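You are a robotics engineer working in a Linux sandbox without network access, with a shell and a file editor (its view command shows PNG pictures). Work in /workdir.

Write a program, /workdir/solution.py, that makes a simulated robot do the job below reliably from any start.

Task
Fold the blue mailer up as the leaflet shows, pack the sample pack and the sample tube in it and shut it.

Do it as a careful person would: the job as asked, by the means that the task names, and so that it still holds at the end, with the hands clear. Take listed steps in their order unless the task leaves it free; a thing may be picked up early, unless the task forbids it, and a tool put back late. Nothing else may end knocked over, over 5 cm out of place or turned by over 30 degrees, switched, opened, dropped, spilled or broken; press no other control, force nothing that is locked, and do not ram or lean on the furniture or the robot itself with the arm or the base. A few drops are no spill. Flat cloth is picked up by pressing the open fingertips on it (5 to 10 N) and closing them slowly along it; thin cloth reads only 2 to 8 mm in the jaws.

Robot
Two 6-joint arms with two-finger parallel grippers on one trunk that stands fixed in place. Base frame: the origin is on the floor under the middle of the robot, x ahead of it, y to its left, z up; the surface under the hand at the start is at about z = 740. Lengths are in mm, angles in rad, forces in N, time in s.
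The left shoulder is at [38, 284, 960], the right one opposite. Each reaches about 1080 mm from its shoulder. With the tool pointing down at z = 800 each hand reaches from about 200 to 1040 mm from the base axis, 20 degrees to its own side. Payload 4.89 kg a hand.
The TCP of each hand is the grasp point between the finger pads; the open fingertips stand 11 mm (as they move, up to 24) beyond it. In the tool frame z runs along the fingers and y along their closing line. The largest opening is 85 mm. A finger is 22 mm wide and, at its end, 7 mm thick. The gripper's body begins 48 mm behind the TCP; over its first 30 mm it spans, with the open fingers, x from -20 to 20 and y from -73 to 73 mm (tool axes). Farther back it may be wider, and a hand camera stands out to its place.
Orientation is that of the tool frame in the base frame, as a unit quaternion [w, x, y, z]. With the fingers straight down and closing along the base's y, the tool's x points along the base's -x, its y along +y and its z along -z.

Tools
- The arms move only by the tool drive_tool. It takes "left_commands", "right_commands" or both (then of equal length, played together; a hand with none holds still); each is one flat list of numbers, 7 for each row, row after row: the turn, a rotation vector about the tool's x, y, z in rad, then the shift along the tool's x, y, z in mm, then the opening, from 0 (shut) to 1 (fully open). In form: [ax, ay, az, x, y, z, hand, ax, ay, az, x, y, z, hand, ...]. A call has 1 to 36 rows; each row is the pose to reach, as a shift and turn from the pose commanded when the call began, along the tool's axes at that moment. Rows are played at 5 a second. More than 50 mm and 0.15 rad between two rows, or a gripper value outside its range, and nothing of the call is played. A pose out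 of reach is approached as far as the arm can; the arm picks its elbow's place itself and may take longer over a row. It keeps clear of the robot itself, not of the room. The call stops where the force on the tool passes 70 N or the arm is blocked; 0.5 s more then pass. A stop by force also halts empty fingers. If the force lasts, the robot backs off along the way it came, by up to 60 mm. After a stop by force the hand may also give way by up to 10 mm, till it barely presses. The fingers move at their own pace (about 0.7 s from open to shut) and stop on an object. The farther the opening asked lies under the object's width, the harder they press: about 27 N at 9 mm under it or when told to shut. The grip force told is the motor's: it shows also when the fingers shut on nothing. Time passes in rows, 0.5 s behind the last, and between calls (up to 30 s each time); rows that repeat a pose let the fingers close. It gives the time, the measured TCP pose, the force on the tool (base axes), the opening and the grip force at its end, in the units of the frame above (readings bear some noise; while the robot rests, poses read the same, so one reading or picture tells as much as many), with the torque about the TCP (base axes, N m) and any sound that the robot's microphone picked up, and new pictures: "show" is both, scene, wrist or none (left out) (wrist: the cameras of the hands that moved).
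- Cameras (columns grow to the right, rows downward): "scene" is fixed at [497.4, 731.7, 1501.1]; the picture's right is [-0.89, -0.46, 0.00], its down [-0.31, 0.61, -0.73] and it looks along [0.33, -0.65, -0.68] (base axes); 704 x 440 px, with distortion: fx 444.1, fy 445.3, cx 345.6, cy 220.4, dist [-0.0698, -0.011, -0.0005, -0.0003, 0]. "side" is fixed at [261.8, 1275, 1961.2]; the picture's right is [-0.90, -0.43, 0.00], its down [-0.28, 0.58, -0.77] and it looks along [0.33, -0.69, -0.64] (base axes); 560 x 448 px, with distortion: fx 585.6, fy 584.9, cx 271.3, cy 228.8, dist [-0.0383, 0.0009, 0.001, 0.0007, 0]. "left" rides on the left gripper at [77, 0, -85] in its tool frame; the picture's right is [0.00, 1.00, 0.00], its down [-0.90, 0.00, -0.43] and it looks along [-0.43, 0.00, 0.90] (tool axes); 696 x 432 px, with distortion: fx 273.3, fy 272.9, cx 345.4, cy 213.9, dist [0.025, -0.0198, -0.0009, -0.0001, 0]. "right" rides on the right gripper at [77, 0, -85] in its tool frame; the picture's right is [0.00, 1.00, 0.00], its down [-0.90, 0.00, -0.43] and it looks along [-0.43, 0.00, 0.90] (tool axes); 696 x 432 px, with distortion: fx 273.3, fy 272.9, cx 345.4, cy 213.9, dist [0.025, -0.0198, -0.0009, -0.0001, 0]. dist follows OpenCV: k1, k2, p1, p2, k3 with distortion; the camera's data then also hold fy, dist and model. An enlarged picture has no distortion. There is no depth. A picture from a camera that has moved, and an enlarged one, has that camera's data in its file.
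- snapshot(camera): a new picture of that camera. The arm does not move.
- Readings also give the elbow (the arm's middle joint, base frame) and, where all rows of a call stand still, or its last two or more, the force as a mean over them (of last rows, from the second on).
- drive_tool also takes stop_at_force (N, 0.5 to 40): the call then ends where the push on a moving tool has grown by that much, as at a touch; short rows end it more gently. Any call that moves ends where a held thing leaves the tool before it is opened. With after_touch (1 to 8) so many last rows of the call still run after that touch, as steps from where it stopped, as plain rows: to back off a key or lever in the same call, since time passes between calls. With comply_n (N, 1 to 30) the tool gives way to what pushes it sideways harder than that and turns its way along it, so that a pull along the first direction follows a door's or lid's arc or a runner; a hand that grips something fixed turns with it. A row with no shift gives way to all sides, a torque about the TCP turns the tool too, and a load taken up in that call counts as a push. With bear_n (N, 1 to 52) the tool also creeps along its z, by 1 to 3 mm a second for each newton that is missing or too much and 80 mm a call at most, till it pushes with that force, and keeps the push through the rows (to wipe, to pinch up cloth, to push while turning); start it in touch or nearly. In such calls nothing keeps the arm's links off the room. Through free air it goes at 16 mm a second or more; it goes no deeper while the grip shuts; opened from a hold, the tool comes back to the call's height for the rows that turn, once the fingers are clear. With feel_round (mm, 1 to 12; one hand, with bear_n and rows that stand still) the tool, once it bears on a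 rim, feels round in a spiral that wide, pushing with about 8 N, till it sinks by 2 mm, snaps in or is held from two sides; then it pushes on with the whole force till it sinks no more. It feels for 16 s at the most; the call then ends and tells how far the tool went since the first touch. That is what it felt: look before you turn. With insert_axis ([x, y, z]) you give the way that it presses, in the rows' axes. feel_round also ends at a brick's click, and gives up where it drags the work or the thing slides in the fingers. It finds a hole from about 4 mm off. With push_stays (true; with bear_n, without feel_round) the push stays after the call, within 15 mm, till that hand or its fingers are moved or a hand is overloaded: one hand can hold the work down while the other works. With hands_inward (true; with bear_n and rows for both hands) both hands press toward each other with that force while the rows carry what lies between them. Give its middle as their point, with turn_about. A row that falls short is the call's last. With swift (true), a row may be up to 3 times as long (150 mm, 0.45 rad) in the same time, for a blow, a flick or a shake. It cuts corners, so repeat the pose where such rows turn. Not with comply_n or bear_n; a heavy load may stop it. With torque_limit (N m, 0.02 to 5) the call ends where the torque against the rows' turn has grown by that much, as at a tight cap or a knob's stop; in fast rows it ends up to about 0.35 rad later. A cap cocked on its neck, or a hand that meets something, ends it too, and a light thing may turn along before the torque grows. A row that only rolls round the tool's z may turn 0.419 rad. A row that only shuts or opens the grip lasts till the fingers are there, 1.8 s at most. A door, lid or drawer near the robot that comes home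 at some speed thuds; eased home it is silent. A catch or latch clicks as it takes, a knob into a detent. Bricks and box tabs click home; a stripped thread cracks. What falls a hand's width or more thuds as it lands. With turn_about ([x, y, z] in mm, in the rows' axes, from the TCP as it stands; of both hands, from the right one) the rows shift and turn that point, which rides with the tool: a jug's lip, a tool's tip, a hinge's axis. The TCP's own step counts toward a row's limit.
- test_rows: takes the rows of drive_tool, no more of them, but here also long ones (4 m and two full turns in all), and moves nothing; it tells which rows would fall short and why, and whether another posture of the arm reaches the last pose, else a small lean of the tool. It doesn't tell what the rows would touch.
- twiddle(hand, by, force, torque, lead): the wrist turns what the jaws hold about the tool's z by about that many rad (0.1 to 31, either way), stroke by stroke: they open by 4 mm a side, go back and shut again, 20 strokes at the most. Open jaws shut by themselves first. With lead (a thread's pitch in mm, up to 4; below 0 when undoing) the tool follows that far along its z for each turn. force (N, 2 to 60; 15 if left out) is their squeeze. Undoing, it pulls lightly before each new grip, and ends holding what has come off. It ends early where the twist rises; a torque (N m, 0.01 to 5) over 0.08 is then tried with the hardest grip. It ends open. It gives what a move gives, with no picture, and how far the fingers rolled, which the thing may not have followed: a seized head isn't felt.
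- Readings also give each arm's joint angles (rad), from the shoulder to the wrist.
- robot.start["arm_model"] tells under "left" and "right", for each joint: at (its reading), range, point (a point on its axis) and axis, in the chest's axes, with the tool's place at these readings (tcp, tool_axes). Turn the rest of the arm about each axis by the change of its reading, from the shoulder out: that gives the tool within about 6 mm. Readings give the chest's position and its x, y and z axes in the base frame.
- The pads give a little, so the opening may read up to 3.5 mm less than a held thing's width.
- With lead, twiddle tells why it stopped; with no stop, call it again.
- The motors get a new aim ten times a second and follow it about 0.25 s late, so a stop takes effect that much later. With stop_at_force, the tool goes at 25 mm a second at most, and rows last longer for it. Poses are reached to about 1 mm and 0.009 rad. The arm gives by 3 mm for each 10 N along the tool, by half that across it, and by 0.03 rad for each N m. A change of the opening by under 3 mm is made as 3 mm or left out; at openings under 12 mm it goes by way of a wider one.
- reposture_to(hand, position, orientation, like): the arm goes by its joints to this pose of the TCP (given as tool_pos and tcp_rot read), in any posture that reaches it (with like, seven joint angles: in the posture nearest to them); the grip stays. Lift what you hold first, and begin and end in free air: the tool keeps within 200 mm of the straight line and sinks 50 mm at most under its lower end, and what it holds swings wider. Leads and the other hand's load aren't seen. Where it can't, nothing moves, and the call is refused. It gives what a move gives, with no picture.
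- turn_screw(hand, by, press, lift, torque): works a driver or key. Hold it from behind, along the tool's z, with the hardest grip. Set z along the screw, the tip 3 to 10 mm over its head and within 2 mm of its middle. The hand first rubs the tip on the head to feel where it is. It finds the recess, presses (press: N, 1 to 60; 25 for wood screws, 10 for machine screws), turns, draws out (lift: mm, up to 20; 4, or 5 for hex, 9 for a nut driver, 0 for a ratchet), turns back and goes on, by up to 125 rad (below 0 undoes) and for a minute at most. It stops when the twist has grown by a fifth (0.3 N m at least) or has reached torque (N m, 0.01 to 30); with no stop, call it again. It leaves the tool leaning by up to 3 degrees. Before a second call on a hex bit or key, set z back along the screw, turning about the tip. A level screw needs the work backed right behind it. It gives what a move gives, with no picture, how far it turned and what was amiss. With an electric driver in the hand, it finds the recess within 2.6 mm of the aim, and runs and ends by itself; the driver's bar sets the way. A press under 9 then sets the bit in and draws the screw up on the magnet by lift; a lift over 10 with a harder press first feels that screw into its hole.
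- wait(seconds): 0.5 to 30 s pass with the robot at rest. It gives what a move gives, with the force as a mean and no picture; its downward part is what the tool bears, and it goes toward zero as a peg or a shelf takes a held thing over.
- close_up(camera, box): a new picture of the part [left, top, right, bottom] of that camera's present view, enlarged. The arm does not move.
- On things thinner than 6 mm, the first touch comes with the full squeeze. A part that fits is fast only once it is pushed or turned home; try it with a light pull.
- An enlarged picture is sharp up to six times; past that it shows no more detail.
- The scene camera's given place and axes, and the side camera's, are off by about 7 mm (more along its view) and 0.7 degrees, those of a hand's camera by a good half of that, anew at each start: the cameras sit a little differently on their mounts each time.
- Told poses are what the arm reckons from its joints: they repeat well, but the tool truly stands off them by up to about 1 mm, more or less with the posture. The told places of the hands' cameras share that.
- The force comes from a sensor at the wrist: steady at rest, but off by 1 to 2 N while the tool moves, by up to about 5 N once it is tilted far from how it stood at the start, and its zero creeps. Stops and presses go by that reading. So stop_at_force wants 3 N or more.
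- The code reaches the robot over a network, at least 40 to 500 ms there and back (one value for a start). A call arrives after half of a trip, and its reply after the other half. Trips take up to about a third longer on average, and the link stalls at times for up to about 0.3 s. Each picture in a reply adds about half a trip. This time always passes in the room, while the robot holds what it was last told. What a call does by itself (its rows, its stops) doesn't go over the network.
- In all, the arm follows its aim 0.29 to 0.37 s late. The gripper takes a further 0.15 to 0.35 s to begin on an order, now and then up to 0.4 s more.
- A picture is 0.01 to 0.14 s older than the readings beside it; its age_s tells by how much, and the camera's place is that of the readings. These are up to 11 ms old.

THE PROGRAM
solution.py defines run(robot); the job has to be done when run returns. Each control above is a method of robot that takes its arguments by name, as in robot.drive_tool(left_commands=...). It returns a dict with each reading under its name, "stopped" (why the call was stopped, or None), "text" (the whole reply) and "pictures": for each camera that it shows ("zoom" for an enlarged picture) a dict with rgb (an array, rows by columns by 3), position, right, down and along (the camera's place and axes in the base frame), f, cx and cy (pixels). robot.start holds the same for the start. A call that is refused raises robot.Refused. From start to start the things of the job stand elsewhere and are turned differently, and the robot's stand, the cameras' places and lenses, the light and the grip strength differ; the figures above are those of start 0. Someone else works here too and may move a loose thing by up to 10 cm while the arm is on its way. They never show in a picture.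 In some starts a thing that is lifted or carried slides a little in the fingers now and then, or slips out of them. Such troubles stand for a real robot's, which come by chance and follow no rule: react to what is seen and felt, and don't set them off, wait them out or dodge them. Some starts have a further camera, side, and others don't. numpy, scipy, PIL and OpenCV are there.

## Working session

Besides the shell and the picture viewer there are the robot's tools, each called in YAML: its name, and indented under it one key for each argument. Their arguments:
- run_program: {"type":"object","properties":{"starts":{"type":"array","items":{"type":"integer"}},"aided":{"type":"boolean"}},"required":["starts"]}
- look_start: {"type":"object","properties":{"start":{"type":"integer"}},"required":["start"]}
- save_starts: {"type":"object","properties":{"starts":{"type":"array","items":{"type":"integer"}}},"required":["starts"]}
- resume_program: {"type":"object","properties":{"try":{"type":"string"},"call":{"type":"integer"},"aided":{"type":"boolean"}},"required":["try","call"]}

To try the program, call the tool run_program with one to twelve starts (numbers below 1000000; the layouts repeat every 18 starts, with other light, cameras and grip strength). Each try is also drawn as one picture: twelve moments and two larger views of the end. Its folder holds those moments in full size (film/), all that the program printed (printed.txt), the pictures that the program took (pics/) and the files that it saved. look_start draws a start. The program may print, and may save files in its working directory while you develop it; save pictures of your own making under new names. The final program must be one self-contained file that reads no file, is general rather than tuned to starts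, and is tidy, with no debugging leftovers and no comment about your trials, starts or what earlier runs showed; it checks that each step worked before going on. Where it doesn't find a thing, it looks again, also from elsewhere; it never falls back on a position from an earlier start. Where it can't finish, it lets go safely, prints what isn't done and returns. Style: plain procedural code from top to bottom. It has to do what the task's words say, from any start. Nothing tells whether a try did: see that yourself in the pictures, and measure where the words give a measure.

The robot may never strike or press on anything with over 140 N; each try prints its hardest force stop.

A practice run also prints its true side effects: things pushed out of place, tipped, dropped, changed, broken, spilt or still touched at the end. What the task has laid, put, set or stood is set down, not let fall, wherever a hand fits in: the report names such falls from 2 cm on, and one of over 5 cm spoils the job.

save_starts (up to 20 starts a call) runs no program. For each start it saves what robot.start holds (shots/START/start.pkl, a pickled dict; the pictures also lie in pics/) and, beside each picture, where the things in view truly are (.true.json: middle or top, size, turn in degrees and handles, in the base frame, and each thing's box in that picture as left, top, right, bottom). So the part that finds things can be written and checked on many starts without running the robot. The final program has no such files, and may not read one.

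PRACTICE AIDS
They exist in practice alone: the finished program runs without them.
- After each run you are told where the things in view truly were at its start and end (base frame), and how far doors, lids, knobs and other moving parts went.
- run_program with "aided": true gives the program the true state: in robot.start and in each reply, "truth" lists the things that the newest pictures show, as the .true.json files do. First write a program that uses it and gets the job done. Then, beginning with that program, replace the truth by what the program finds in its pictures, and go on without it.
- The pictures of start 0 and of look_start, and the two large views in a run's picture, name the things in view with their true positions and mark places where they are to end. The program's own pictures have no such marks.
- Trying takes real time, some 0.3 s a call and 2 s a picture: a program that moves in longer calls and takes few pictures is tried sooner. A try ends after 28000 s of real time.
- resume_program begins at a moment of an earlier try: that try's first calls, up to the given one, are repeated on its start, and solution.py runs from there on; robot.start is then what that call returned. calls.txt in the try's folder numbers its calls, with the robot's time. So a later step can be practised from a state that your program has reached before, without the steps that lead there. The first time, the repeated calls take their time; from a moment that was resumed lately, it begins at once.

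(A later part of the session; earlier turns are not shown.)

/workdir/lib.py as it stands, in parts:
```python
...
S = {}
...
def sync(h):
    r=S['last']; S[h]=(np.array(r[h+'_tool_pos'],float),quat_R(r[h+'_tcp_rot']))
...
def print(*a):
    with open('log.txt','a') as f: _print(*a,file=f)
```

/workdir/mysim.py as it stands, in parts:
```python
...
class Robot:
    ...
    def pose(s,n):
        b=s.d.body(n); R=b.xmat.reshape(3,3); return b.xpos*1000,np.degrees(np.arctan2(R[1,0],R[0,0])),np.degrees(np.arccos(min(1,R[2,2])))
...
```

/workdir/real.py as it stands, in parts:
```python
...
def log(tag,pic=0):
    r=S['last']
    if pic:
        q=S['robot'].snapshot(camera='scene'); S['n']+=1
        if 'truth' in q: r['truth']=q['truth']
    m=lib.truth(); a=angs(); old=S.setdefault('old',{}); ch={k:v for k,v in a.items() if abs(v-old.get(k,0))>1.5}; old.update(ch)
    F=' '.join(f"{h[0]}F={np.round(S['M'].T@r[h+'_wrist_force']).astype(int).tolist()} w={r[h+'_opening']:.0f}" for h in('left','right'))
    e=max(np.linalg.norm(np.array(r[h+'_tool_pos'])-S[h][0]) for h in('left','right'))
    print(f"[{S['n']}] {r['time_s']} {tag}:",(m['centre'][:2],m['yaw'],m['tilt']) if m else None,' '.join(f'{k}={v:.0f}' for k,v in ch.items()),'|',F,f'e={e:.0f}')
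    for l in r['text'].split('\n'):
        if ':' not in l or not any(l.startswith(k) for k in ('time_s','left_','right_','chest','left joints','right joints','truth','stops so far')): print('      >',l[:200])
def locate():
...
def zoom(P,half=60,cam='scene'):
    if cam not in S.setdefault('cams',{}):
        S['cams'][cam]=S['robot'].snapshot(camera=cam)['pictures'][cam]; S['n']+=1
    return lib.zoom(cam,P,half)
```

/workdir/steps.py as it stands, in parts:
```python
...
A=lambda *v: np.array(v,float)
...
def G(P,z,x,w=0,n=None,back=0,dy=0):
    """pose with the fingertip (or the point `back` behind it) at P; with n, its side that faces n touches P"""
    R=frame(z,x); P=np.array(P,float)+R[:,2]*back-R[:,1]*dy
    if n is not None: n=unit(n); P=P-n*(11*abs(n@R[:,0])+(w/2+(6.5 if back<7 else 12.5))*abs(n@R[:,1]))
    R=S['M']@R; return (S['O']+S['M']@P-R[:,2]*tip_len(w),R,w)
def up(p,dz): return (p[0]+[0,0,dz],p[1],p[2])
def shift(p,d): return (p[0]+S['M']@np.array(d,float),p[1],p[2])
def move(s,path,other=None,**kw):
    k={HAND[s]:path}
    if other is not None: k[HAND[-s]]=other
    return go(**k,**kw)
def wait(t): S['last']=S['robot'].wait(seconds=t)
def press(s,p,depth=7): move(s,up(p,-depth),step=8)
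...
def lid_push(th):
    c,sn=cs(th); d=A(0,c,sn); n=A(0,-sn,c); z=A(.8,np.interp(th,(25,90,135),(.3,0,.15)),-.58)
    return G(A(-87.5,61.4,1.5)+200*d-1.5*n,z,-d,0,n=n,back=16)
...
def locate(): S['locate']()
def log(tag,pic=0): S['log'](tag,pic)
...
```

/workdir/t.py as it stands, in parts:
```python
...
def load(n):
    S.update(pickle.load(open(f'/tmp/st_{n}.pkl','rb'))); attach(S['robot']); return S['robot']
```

```bash
cd /workdir; r=$(ls -d runs/* | tail -1); echo $r; cat $r/log.txt | cut -c1-190
```

```text
runs/022_start16
[1] 138.5 start: ([666.0, 4.0], -90.0, 0) fw=78 bw=76 lbe=92 lfe=74 rbe=91 rfe=75 | lF=[-2, -2, 12] w=37 rF=[0, 0, -1] w=0 e=0
      > taken
[3] 145.0 pinch: ([666.0, 3.0], -90.0, 0) fw=86 | lF=[0, 0, 0] w=0 rF=[0, 1, 1] w=3 e=6
[6] 149.1 slid: ([599.0, 3.0], -90.0, 0)  | lF=[1, 0, 0] w=0 rF=[0, 0, 0] w=30 e=7
[7] 149.1 P2: ([599.0, 3.0], -90.0, 0)  | lF=[1, 0, 0] w=0 rF=[0, 0, 0] w=30 e=7
[10] 158.1 chain up: ([599.0, 3.0], -90.0, 0) liw=7 lwt=8 low=27 | lF=[-1, 0, -2] w=36 rF=[1, -3, 15] w=24 e=7
[13] 161.3 deep: ([599.0, 3.0], -90.0, 0) liw=3 lwt=5 | lF=[-2, 0, -1] w=14 rF=[1, -3, 16] w=24 e=7
[14] 163.1 gripped: ([600.0, 3.0], -90.0, 0) liw=1 low=32 fw=84 | lF=[-1, 2, -1] w=3 rF=[1, -2, 15] w=24 e=7
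[16] 165.5 wall up: ([600.0, 3.0], -90.0, 0) lwt=-1 low=90 lfe=90 fw=82 | lF=[-2, -2, 5] w=3 rF=[1, -2, 15] w=24 e=7
[19] 171.7 bent: ([601.0, -2.0], -90.0, 0) liw=6 lwt=96 low=38 lfe=86 | lF=[-4, 2, 8] w=3 rF=[0, 1, 0] w=85 e=4
[21] 179.4 eased: ([600.0, -3.0], -90.0, 0) liw=3 lwt=62 lfe=83 | lF=[1, 0, 0] w=3 rF=[0, 1, -1] w=85 e=6
[24] 182.5 creased: ([600.0, -3.0], -90.0, 0) lwt=56 | lF=[0, 0, 0] w=30 rF=[0, 1, -1] w=85 e=6
[27] 190.7 chain up: ([601.0, -3.0], -90.0, 0) riw=7 rwt=8 row=29 | lF=[-2, -7, 26] w=25 rF=[0, -1, -2] w=37 e=6
[30] 193.9 deep: ([601.0, -3.0], -90.0, 0) riw=1 rwt=3 row=32 | lF=[-1, -6, 26] w=25 rF=[1, 0, -1] w=13 e=6
[31] 195.7 gripped: ([601.0, -3.0], -90.0, 0) riw=-1 rwt=1 row=36 | lF=[-2, -6, 26] w=25 rF=[0, 2, -1] w=3 e=6
[33] 198.1 wall up: ([601.0, -3.0], -90.0, 0) row=89 rfe=89 | lF=[-1, -5, 26] w=25 rF=[2, 2, 1] w=3 e=6
[36] 203.5 bent: ([601.0, -2.0], -90.0, 0) riw=8 rwt=91 row=41 | lF=[0, 0, 0] w=85 rF=[0, -1, 3] w=3 e=6
[38] 211.1 eased: ([600.0, -1.0], -90.0, 0) riw=4 rwt=56 row=44 | lF=[0, -1, 0] w=85 rF=[0, 0, 0] w=3 e=6
[41] 214.3 creased: ([600.0, -1.0], -90.0, 0) riw=1 rwt=52 | lF=[0, -1, 0] w=85 rF=[0, 0, 0] w=30 e=7
[43] 220.1 pinch: ([600.0, -2.0], -90.0, 1) fw=85 bw=74 low=39 | lF=[0, 0, 0] w=0 rF=[0, 1, -1] w=3 e=6
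[46] 224.4 slid: ([660.0, -1.0], -90.0, 0)  | lF=[0, -1, 0] w=0 rF=[0, 0, 0] w=30 e=6
[47] 224.4 P3: ([660.0, -1.0], -90.0, 0)  | lF=[0, -1, 0] w=0 rF=[0, 0, 0] w=30 e=6
[50] 233.1 outer up: ([660.0, -2.0], -90.0, 0) low=88 lfe=89 | lF=[-3, 2, -2] w=85 rF=[1, -4, 15] w=24 e=6
[52] 234.3 over: ([660.0, -2.0], -90.0, 0) lwt=54 | lF=[-1, 1, -1] w=52 rF=[2, -4, 15] w=24 e=6
[54] 235.9 over: ([660.0, -2.0], -90.0, 0) lwt=64 liw=8 low=90 lbe=100 | lF=[0, 1, 2] w=44 rF=[1, -4, 15] w=24 e=7
[56] 237.5 over: ([660.0, -2.0], -90.0, 0) lwt=56 liw=40 lfe=99 fw=84 | lF=[-1, -2, 7] w=38 rF=[2, -3, 15] w=24 e=7
[58] 240.4 inner down: ([660.0, -2.0], -90.0, 0) lwt=33 liw=103 lfe=95 lbe=93 | lF=[0, -2, 28] w=30 rF=[1, -2, 14] w=24 e=8
[60] 242.2 low: ([660.0, -2.0], -90.0, 0) liw=111 lwt=36 lfe=92 lbe=89 bw=76 | lF=[1, 0, 36] w=35 rF=[1, -2, 14] w=24 e=13
[61] 244.5 close: ([660.0, -2.0], -90.0, 0) liw=113 lwt=43 | lF=[3, 3, 24] w=29 rF=[1, -3, 14] w=24 e=7
[62] 246.5 close: ([660.0, -2.0], -90.0, 0) liw=115 lwt=51 lfe=90 bw=79 | lF=[4, 5, 15] w=22 rF=[1, -3, 15] w=24 e=7
[63] 248.5 close: ([660.0, -2.0], -90.0, 0) lwt=57 | lF=[1, 5, 11] w=17 rF=[1, -4, 15] w=24 e=7
[64] 250.3 close: ([660.0, -2.0], -90.0, 0) liw=119 lwt=60 bw=82 | lF=[-2, 1, 2] w=10 rF=[1, -4, 15] w=24 e=7
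[66] 251.9 pinched: ([660.0, -2.0], -90.0, 0) liw=114 lwt=65 | lF=[-2, 1, 1] w=10 rF=[2, -4, 15] w=24 e=7
```

```bash
cd /workdir
cat >> real.py <<'E'
import pickle, os
_attach=attach
def key(r): return np.r_[r['left_tool_pos'],r['right_tool_pos'],r['time_s']*.5]
def attach(robot):
    _attach(robot); best=None
    if robot.start['time_s']>1 and os.path.exists('/workdir/cmd.pkl'):
        with open('/workdir/cmd.pkl','rb') as f:
            while True:
                try: k,c=pickle.load(f)
                except Exception: break
                d=np.linalg.norm(k-key(robot.start))
                if best is None or d<=best[0]: best=(d,c)
        if best and best[0]<1.2: S.update(best[1]); print('restored',round(best[0],2))
        else: print('NOT restored')
    og=lib.go
    def go(*a,**k):
        r=og(*a,**k)
        with open('/workdir/cmd.pkl','ab') as f: f.write(pickle.dumps((key(r),{n:S[n] for n in ('left','right','left_w','right_w')})))
        return r
    steps.go=go
E
cat > solution.py <<'E'
import sys
sys.path.insert(0,'/workdir')
import real
from steps import *
def run(robot):
    real.attach(robot); log('start',1); locate(); S['left_w']=10.3
    wait(6); log('waited',1)
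    l=pose('left')
    move(-1,[shift(l,(d,0,0)) for d in (1.5,-1.5,1.5,-1.5,0)]); log('dither',1)
    move(-1,[up(l,8),up(l,8)]); log('up')
    move(-1,[(up(l,8)[0],l[1],0)]*2); log('hard')
    move(-1,[(up(l,0)[0],l[1],0)],step=2); log('down',1)
    real.zoom((-100,0,40),70)
    move(-1,[(l[0]+S['M']@A(1,0,0),l[1],16)]*2); log('w16',1)
    move(-1,[(l[0],l[1],30)]*2); log('open',1)
E
```

```text
(no output)
```

resume_program:
  try: "022_start16"
  call: 116
  aided: true

```text
start 16: the program ran to its end; ended at 272 s after 16 calls; force stops 0; side effects: sm box is still touched; picture: runs/023_start16/film.png
truly, at the start (base frame, mm): blue mailer middle [704.0, 94.0, 741.0], turned -87.0 degrees; sample pack middle [906.0, 374.0, 749.0], turned 177.0 degrees; blue mailer inside top [708.0, 94.0, 743.0], turned -87.0 degrees; sample tube middle [719.0, -324.0, 748.0], turned -150.0 degrees; blue mailer left inner wall middle [691.0, 298.0, 741.0], turned to 0.0 degrees (shut 90.0, open 0.0); blue mailer left wall top middle [694.0, 263.0, 741.0], turned to 0.0 degrees (shut 90.0, open 0.0); blue mailer left outer wall middle [696.0, 229.0, 741.0], turned to 0.0 degrees (shut 90.0, open 0.0); blue mailer right inner wall middle [716.0, -110.0, 741.0], turned to 0.0 degrees (shut 90.0, open 0.0); blue mailer right front ear middle [620.0, -39.0, 741.0], turned to -0.0 degrees (shut 90.0, open 0.0); blue mailer left front ear middle [605.0, 215.0, 741.0], turned to -0.0 degrees (shut 90.0, open 0.0); blue mailer right wall top middle [714.0, -76.0, 741.0], turned to 0.0 degrees (shut 90.0, open 0.0); blue mailer left back ear middle [788.0, 227.0, 741.0], turned to 0.0 degrees (shut 90.0, open 0.0); blue mailer right outer wall middle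 [712.0, -41.0, 741.0], turned to 0.0 degrees (shut 90.0, open 0.0); blue mailer left lid wing middle [882.0, 220.0, 741.0], turned to 0.0 degrees (shut 90.0, open 0.0); blue mailer right back ear middle [803.0, -28.0, 741.0], turned to 0.0 degrees (shut 90.0, open 0.0); blue mailer front wall middle [611.0, 88.0, 741.0], turned to 0.0 degrees (shut 90.0, open 0.0)
truly, at the end (base frame, mm): blue mailer middle [661.0, -2.0, 741.0], turned -90.0 degrees; sample pack middle [906.0, 374.0, 749.0], turned 177.0 degrees; blue mailer inside top [665.0, -2.0, 743.0], turned -90.0 degrees; blue mailer left outer wall middle [660.0, 101.0, 773.0], turned to 89.7 degrees (shut 90.0, open 0.0); blue mailer left inner wall middle [660.0, 94.0, 775.0], turned to 104.6 degrees (shut 90.0, open 0.0); blue mailer left front ear middle [623.0, 98.0, 775.0], turned to 89.5 degrees (shut 90.0, open 0.0); blue mailer left wall top middle [660.0, 98.0, 805.0], turned to 74.6 degrees (shut 90.0, open 0.0); blue mailer left back ear middle [698.0, 98.0, 775.0], turned to 89.5 degrees (shut 90.0, open 0.0); blue mailer right front ear middle [624.0, -103.0, 775.0], turned to 89.0 degrees (shut 90.0, open 0.0); blue mailer right back ear middle [699.0, -102.0, 775.0], turned to 90.6 degrees (shut 90.0, open 0.0); blue mailer front wall middle [596.0, -2.0, 773.0], turned to 83.7 degrees (shut 90.0, open 0.0); blue mailer back wall middle [726.0, -2.0, 773.0], turned to 83.5 degrees (shut 90.0, open 0.0); blue mailer right outer wall middle [661.0, -128.0, 763.0], turned to 43.8 degrees (shut 90.0, open 0.0); blue mailer right wall top middle [661.0, -150.0, 789.0], turned to 52.3 degrees (shut 90.0, open 0.0); blue mailer right inner wall middle [661.0, -146.0, 823.0], turned to 1.2 degrees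 (shut 90.0, open 0.0); blue mailer left lid wing middle [735.0, 114.0, 865.0], turned to 0.1 degrees (shut 90.0, open 0.0)
truly, parts that move: blue mailer left inner wall turns from 90 (shut) to 0 (open) degrees: 0 at the start, 0 to 118.6 on the way, 104.6 at the end; blue mailer left wall top turns from 90 (shut) to 0 (open) degrees: 0 at the start, -0.7 to 96.7 on the way, 74.6 at the end; blue mailer left outer wall turns from 90 (shut) to 0 (open) degrees: 0 at the start, 0 to 91.2 on the way, 89.7 at the end; blue mailer right inner wall turns from 90 (shut) to 0 (open) degrees: 0 at the start, -0.7 to 8.2 on the way, 1.2 at the end; blue mailer right front ear turns from 90 (shut) to 0 (open) degrees: -0 at the start, -0 to 89.4 on the way, 89 at the end; blue mailer left front ear turns from 90 (shut) to 0 (open) degrees: -0 at the start, -0 to 99 on the way, 89.5 at the end; blue mailer right wall top turns from 90 (shut) to 0 (open) degrees: 0 at the start, 0 to 91.6 on the way, 52.3 at the end; blue mailer left back ear turns from 90 (shut) to 0 (open) degrees: 0 at the start, 0 to 99.8 on the way, 89.5 at the end
```

```bash
cd /workdir; r=$(ls -d runs/* | tail -1); echo $r; cat $r/log.txt | cut -c1-190
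```

```text
runs/023_start16
[1] 252.1 start: ([660.0, -2.0], -90.0, 0) low=90 liw=113 lfe=90 lwt=66 lbe=90 rbe=91 rfe=89 fw=84 bw=83 row=44 rwt=52 | lF=[-2, 0, 1] w=10 rF=[2, -3, 15] w=24 e=0
      > taken
[2] 259.0 waited: ([660.0, -2.0], -90.0, 0) liw=109 lwt=70 | lF=[-2, 0, 1] w=10 rF=[2, -4, 15] w=24 e=0
[4] 261.0 dither: ([660.0, -2.0], -90.0, 0)  | lF=[-1, 1, 1] w=10 rF=[2, -4, 16] w=24 e=1
  STOP stopped in row 2 (left hand): the held thing left the tool; the commanded pose is now the measured one
[6] 263.8 up: ([660.0, -2.0], -90.0, 0) liw=106 lwt=73 | lF=[0, 0, -2] w=10 rF=[0, 1, 3] w=24 e=1
[7] 265.4 hard: ([660.0, -2.0], -90.0, 0)  | lF=[0, 0, 0] w=9 rF=[1, 0, 4] w=24 e=1
[9] 267.0 down: ([661.0, -2.0], -90.0, 0)  | lF=[-2, -6, 17] w=9 rF=[1, 1, 2] w=24 e=7
[13] 269.4 w16: ([661.0, -2.0], -90.0, 0) liw=105 | lF=[0, 0, 0] w=16 rF=[1, 0, 3] w=24 e=0
[15] 271.5 open: ([661.0, -2.0], -90.0, 0)  | lF=[0, 0, 0] w=30 rF=[1, 0, 3] w=24 e=0
```

```bash
cd /workdir
python - <<'E'
s=open('real.py').read()
s=s.replace("""        if ':' not in l or not any(""","""        if l.strip()=='taken': continue
        if 'click' in l or 'sound' in l or ':' not in l or not any(""")
open('real.py','w').write(s)
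E
cat > solution.py <<'E'
import sys
sys.path.insert(0,'/workdir')
import real
from steps import *
def run(robot):
    real.attach(robot); log('start',1); locate()
    real.print([k for k in robot.start.keys()])
    l=pose('left'); move(-1,up(l,110)); lib.sync('left')
    T=lambda z: G((-97,-4,z),(0,0,-1),(0,-1,0),0)
    move(-1,[T(120),T(72)]); log('above',1)
    for z in (64,61,58,55): move(-1,T(z)); log(f'press {z}')
    wait(3); log('waited'); move(-1,T(120)); log('off',1)
    press(1,pose('right'),5)
    p=lid_push(68); move(-1,[G((-220,0,200),(.6,.2,-.7),(0,-1,0)),shift(p,(-80,0,0)),p,lid_push(92)]); log('nudged',1)
    move(-1,[lid_push(78),shift(lid_push(78),(-80,0,0)),G((-220,0,200),(.6,.2,-.7),(0,-1,0))]); log('free',1)
    Fr=lambda v: G((-40,v,52),(.2,.5,-.8),(0,-1,0),0,n=(0,1,0))
    move(-1,[up(Fr(-90),60),Fr(-90),Fr(-62.5)]); log('front nudged',1); move(-1,[Fr(-90),up(Fr(-90),70),T(120),T(72)]); log('above',1)
    for z in (64,61,58,55): move(-1,T(z)); log(f'press {z}')
    real.print(S['last']['text'])
    move(-1,T(120)); log('off',1); real.zoom((-100,0,40),70)
E
```

```text
(no output)
```

resume_program:
  try: "023_start16"
  call: 131
  aided: true

```text
start 16: the program ran to its end; ended at 305 s after 28 calls; force stops 0; side effects: sm box is still touched; picture: runs/024_start16/film.png
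truly, at the start (base frame, mm): blue mailer middle [704.0, 94.0, 741.0], turned -87.0 degrees; sample pack middle [906.0, 374.0, 749.0], turned 177.0 degrees; blue mailer inside top [708.0, 94.0, 743.0], turned -87.0 degrees; sample tube middle [719.0, -324.0, 748.0], turned -150.0 degrees; blue mailer left inner wall middle [691.0, 298.0, 741.0], turned to 0.0 degrees (shut 90.0, open 0.0); blue mailer left wall top middle [694.0, 263.0, 741.0], turned to 0.0 degrees (shut 90.0, open 0.0); blue mailer left outer wall middle [696.0, 229.0, 741.0], turned to 0.0 degrees (shut 90.0, open 0.0); blue mailer right inner wall middle [716.0, -110.0, 741.0], turned to 0.0 degrees (shut 90.0, open 0.0); blue mailer right front ear middle [620.0, -39.0, 741.0], turned to -0.0 degrees (shut 90.0, open 0.0); blue mailer left front ear middle [605.0, 215.0, 741.0], turned to -0.0 degrees (shut 90.0, open 0.0); blue mailer right wall top middle [714.0, -76.0, 741.0], turned to 0.0 degrees (shut 90.0, open 0.0); blue mailer left back ear middle [788.0, 227.0, 741.0], turned to 0.0 degrees (shut 90.0, open 0.0); blue mailer right outer wall middle [712.0, -41.0, 741.0], turned to 0.0 degrees (shut 90.0, open 0.0); blue mailer left lid wing middle [882.0, 220.0, 741.0], turned to 0.0 degrees (shut 90.0, open 0.0); blue mailer right back ear middle [803.0, -28.0, 741.0], turned to 0.0 degrees (shut 90.0, open 0.0); blue mailer front wall middle [611.0, 88.0, 741.0], turned to 0.0 degrees (shut 90.0, open 0.0)
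truly, at the end (base frame, mm): blue mailer middle [661.0, -2.0, 741.0], turned -90.0 degrees; sample pack middle [906.0, 374.0, 749.0], turned 177.0 degrees; blue mailer inside top [665.0, -2.0, 743.0], turned -90.0 degrees; sample tube middle [719.0, -324.0, 748.0], turned -150.0 degrees; blue mailer right front ear middle [627.0, -102.0, 772.0], turned to 89.0 degrees (shut 90.0, open 0.0); blue mailer right back ear middle [695.0, -101.0, 772.0], turned to 90.6 degrees (shut 90.0, open 0.0); blue mailer left lid wing middle [721.0, 114.0, 865.0], turned to 0.1 degrees (shut 90.0, open 0.0); blue mailer front wall middle [599.0, -2.0, 773.0], turned to 89.9 degrees (shut 90.0, open 0.0); blue mailer back wall middle [722.0, -2.0, 773.0], turned to 89.9 degrees (shut 90.0, open 0.0); blue mailer left wall top middle [660.0, 98.0, 804.0], turned to 93.6 degrees (shut 90.0, open 0.0); blue mailer right outer wall middle [661.0, -128.0, 763.0], turned to 43.8 degrees (shut 90.0, open 0.0); blue mailer right wall top middle [662.0, -150.0, 789.0], turned to 52.3 degrees (shut 90.0, open 0.0); blue mailer left inner wall middle [660.0, 94.0, 773.0], turned to 85.8 degrees (shut 90.0, open 0.0); blue mailer left outer wall middle [660.0, 102.0, 773.0], turned to 89.6 degrees (shut 90.0, open 0.0); blue mailer right inner wall middle [662.0, -146.0, 823.0], turned to 1.2 degrees (shut 90.0, open 0.0); blue mailer left front ear middle [626.0, 98.0, 772.0], turned to 89.5 degrees (shut 90.0, open 0.0)
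truly, parts that move: blue mailer left inner wall turns from 90 (shut) to 0 (open) degrees: 0 at the start, 0 to 113.6 on the way, 85.8 at the end; blue mailer left wall top turns from 90 (shut) to 0 (open) degrees: 0 at the start, 0 to 94.7 on the way, 93.6 at the end; blue mailer left outer wall turns from 90 (shut) to 0 (open) degrees: 0 at the start, 0 to 90.4 on the way, 89.6 at the end; blue mailer right inner wall turns from 90 (shut) to 0 (open) degrees: 0 at the start, 0 to 1.2 on the way, 1.2 at the end; blue mailer right front ear turns from 90 (shut) to 0 (open) degrees: -0 at the start, -0 to 89 on the way, 89 at the end; blue mailer left front ear turns from 90 (shut) to 0 (open) degrees: -0 at the start, -0 to 90 on the way, 89.5 at the end; blue mailer right wall top turns from 90 (shut) to 0 (open) degrees: 0 at the start, 0 to 52.3 on the way, 52.3 at the end; blue mailer left back ear turns from 90 (shut) to 0 (open) degrees: 0 at the start, 0 to 90 on the way, 90 at the end
```

```bash
cd /workdir; r=$(ls -d runs/* | tail -1); echo $r; cat $r/log.txt | cut -c1-420
```

```text
runs/024_start16
restored 0.24
[1] 271.5 start: ([661.0, -2.0], -90.0, 0) low=90 liw=105 lfe=90 lwt=75 lbe=90 rfe=89 rbe=91 fw=84 bw=84 row=44 rwt=52 | lF=[0, 0, 0] w=30 rF=[1, 0, 3] w=24 e=0
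['stopped', 'text', 'time_s', 'left_tool_pos', 'left_tcp_rot', 'left_wrist_force', 'left_moment', 'left_opening', 'left_grasp_force', 'left_joint angles', 'left_elbow', 'right_tool_pos', 'right_tcp_rot', 'right_wrist_force', 'right_moment', 'right_opening', 'right_grasp_force', 'right_joint angles', 'right_elbow', "left joints allow a turn about the tool's z of", 'chest position', 'chest axes', 'truth', 'pictures', '
[4] 274.5 above: ([661.0, -2.0], -90.0, 0)  | lF=[1, 0, 0] w=0 rF=[1, 0, 3] w=24 e=0
[5] 275.6 press 64: ([661.0, -2.0], -90.0, 0) lwt=78 liw=101 | lF=[0, -2, 6] w=0 rF=[1, 0, 3] w=24 e=2
[6] 276.6 press 61: ([661.0, -2.0], -90.0, 0) lwt=80 liw=99 fw=86 bw=85 | lF=[0, -2, 11] w=0 rF=[1, 1, 3] w=24 e=5
      > heard: click, click
[7] 277.6 press 58: ([661.0, -2.0], -90.0, 0) lwt=86 liw=95 fw=88 bw=88 | lF=[1, -6, 18] w=0 rF=[0, 1, 2] w=24 e=7
[8] 278.6 press 55: ([661.0, -2.0], -90.0, 0) lwt=94 liw=86 | lF=[1, -7, 22] w=0 rF=[0, 1, 2] w=24 e=10
[8] 282.2 waited: ([661.0, -2.0], -90.0, 0)  | lF=[1, -7, 23] w=0 rF=[0, 1, 2] w=24 e=10
[10] 283.4 off: ([661.0, -2.0], -90.0, 0)  | lF=[0, 0, 0] w=0 rF=[0, 0, 3] w=24 e=0
[13] 289.6 nudged: ([661.0, -2.0], -90.0, 0) bw=90 lid=3 | lF=[-1, 1, -2] w=0 rF=[1, -2, 13] w=24 e=5
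[15] 293.6 free: ([661.0, -2.0], -90.0, 0) lid=1 | lF=[0, 1, -1] w=0 rF=[1, -2, 13] w=24 e=5
[17] 296.4 front nudged: ([661.0, -2.0], -90.0, 0) fw=90 | lF=[0, 0, -1] w=0 rF=[1, -3, 14] w=24 e=5
[19] 299.4 above: ([661.0, -2.0], -90.0, 0)  | lF=[0, -1, 0] w=0 rF=[1, -3, 14] w=24 e=5
[20] 300.6 press 64: ([661.0, -2.0], -90.0, 0)  | lF=[-1, -1, 3] w=0 rF=[1, -2, 13] w=24 e=5
[21] 301.6 press 61: ([661.0, -2.0], -90.0, 0)  | lF=[0, -4, 8] w=0 rF=[1, -1, 13] w=24 e=5
[22] 302.6 press 58: ([661.0, -2.0], -90.0, 0)  | lF=[0, -6, 15] w=0 rF=[1, -1, 13] w=24 e=7
[23] 303.5 press 55: ([661.0, -2.0], -90.0, 0)  | lF=[-1, -7, 22] w=0 rF=[1, -1, 12] w=24 e=10
time_s: 303.5
left_tool_pos: [655.9, 94.4, 829.1]
left_tcp_rot: [0.0, -0.003, 1.0, -0.001]
left_wrist_force: [-7.2, 0.5, 21.6]
left_moment: [0.04, 0.17, -0.01]
left_opening: 0.0
left_grasp_force: 16.5
left_joint angles: [0.3, 0.632, 0.0, 1.574, 2.206, 1.569, 0.307]
left_elbow: [297.9, 339.0, 1303.1]
right_tool_pos: [660.5, -45.3, 766.6]
right_tcp_rot: [0.002, -0.004, 1.0, 0.0]
right_wrist_force: [-0.8, -1.1, 12.3]
right_moment: [0.02, 0.1, -0.02]
right_opening: 24.0
right_grasp_force: 0.3
right_joint angles: [0.367, 0.775, 0.0, 1.506, 2.283, 1.571, 0.358]
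right_elbow: [335.1, -307.1, 1263.0]
left joints allow a turn about the tool's z of: [3.316, -2.618]
chest position: [-0.7, -0.1, 960.0]
chest axes: [[1.0, 0.0, 0.0009], [0.0, 1.0, 0.0001], [-0.0009, -0.0001, 1.0]]
[25] 304.7 off: ([661.0, -2.0], -90.0, 0)  | lF=[0, 0, -1] w=0 rF=[1, -2, 13] w=24 e=5
```

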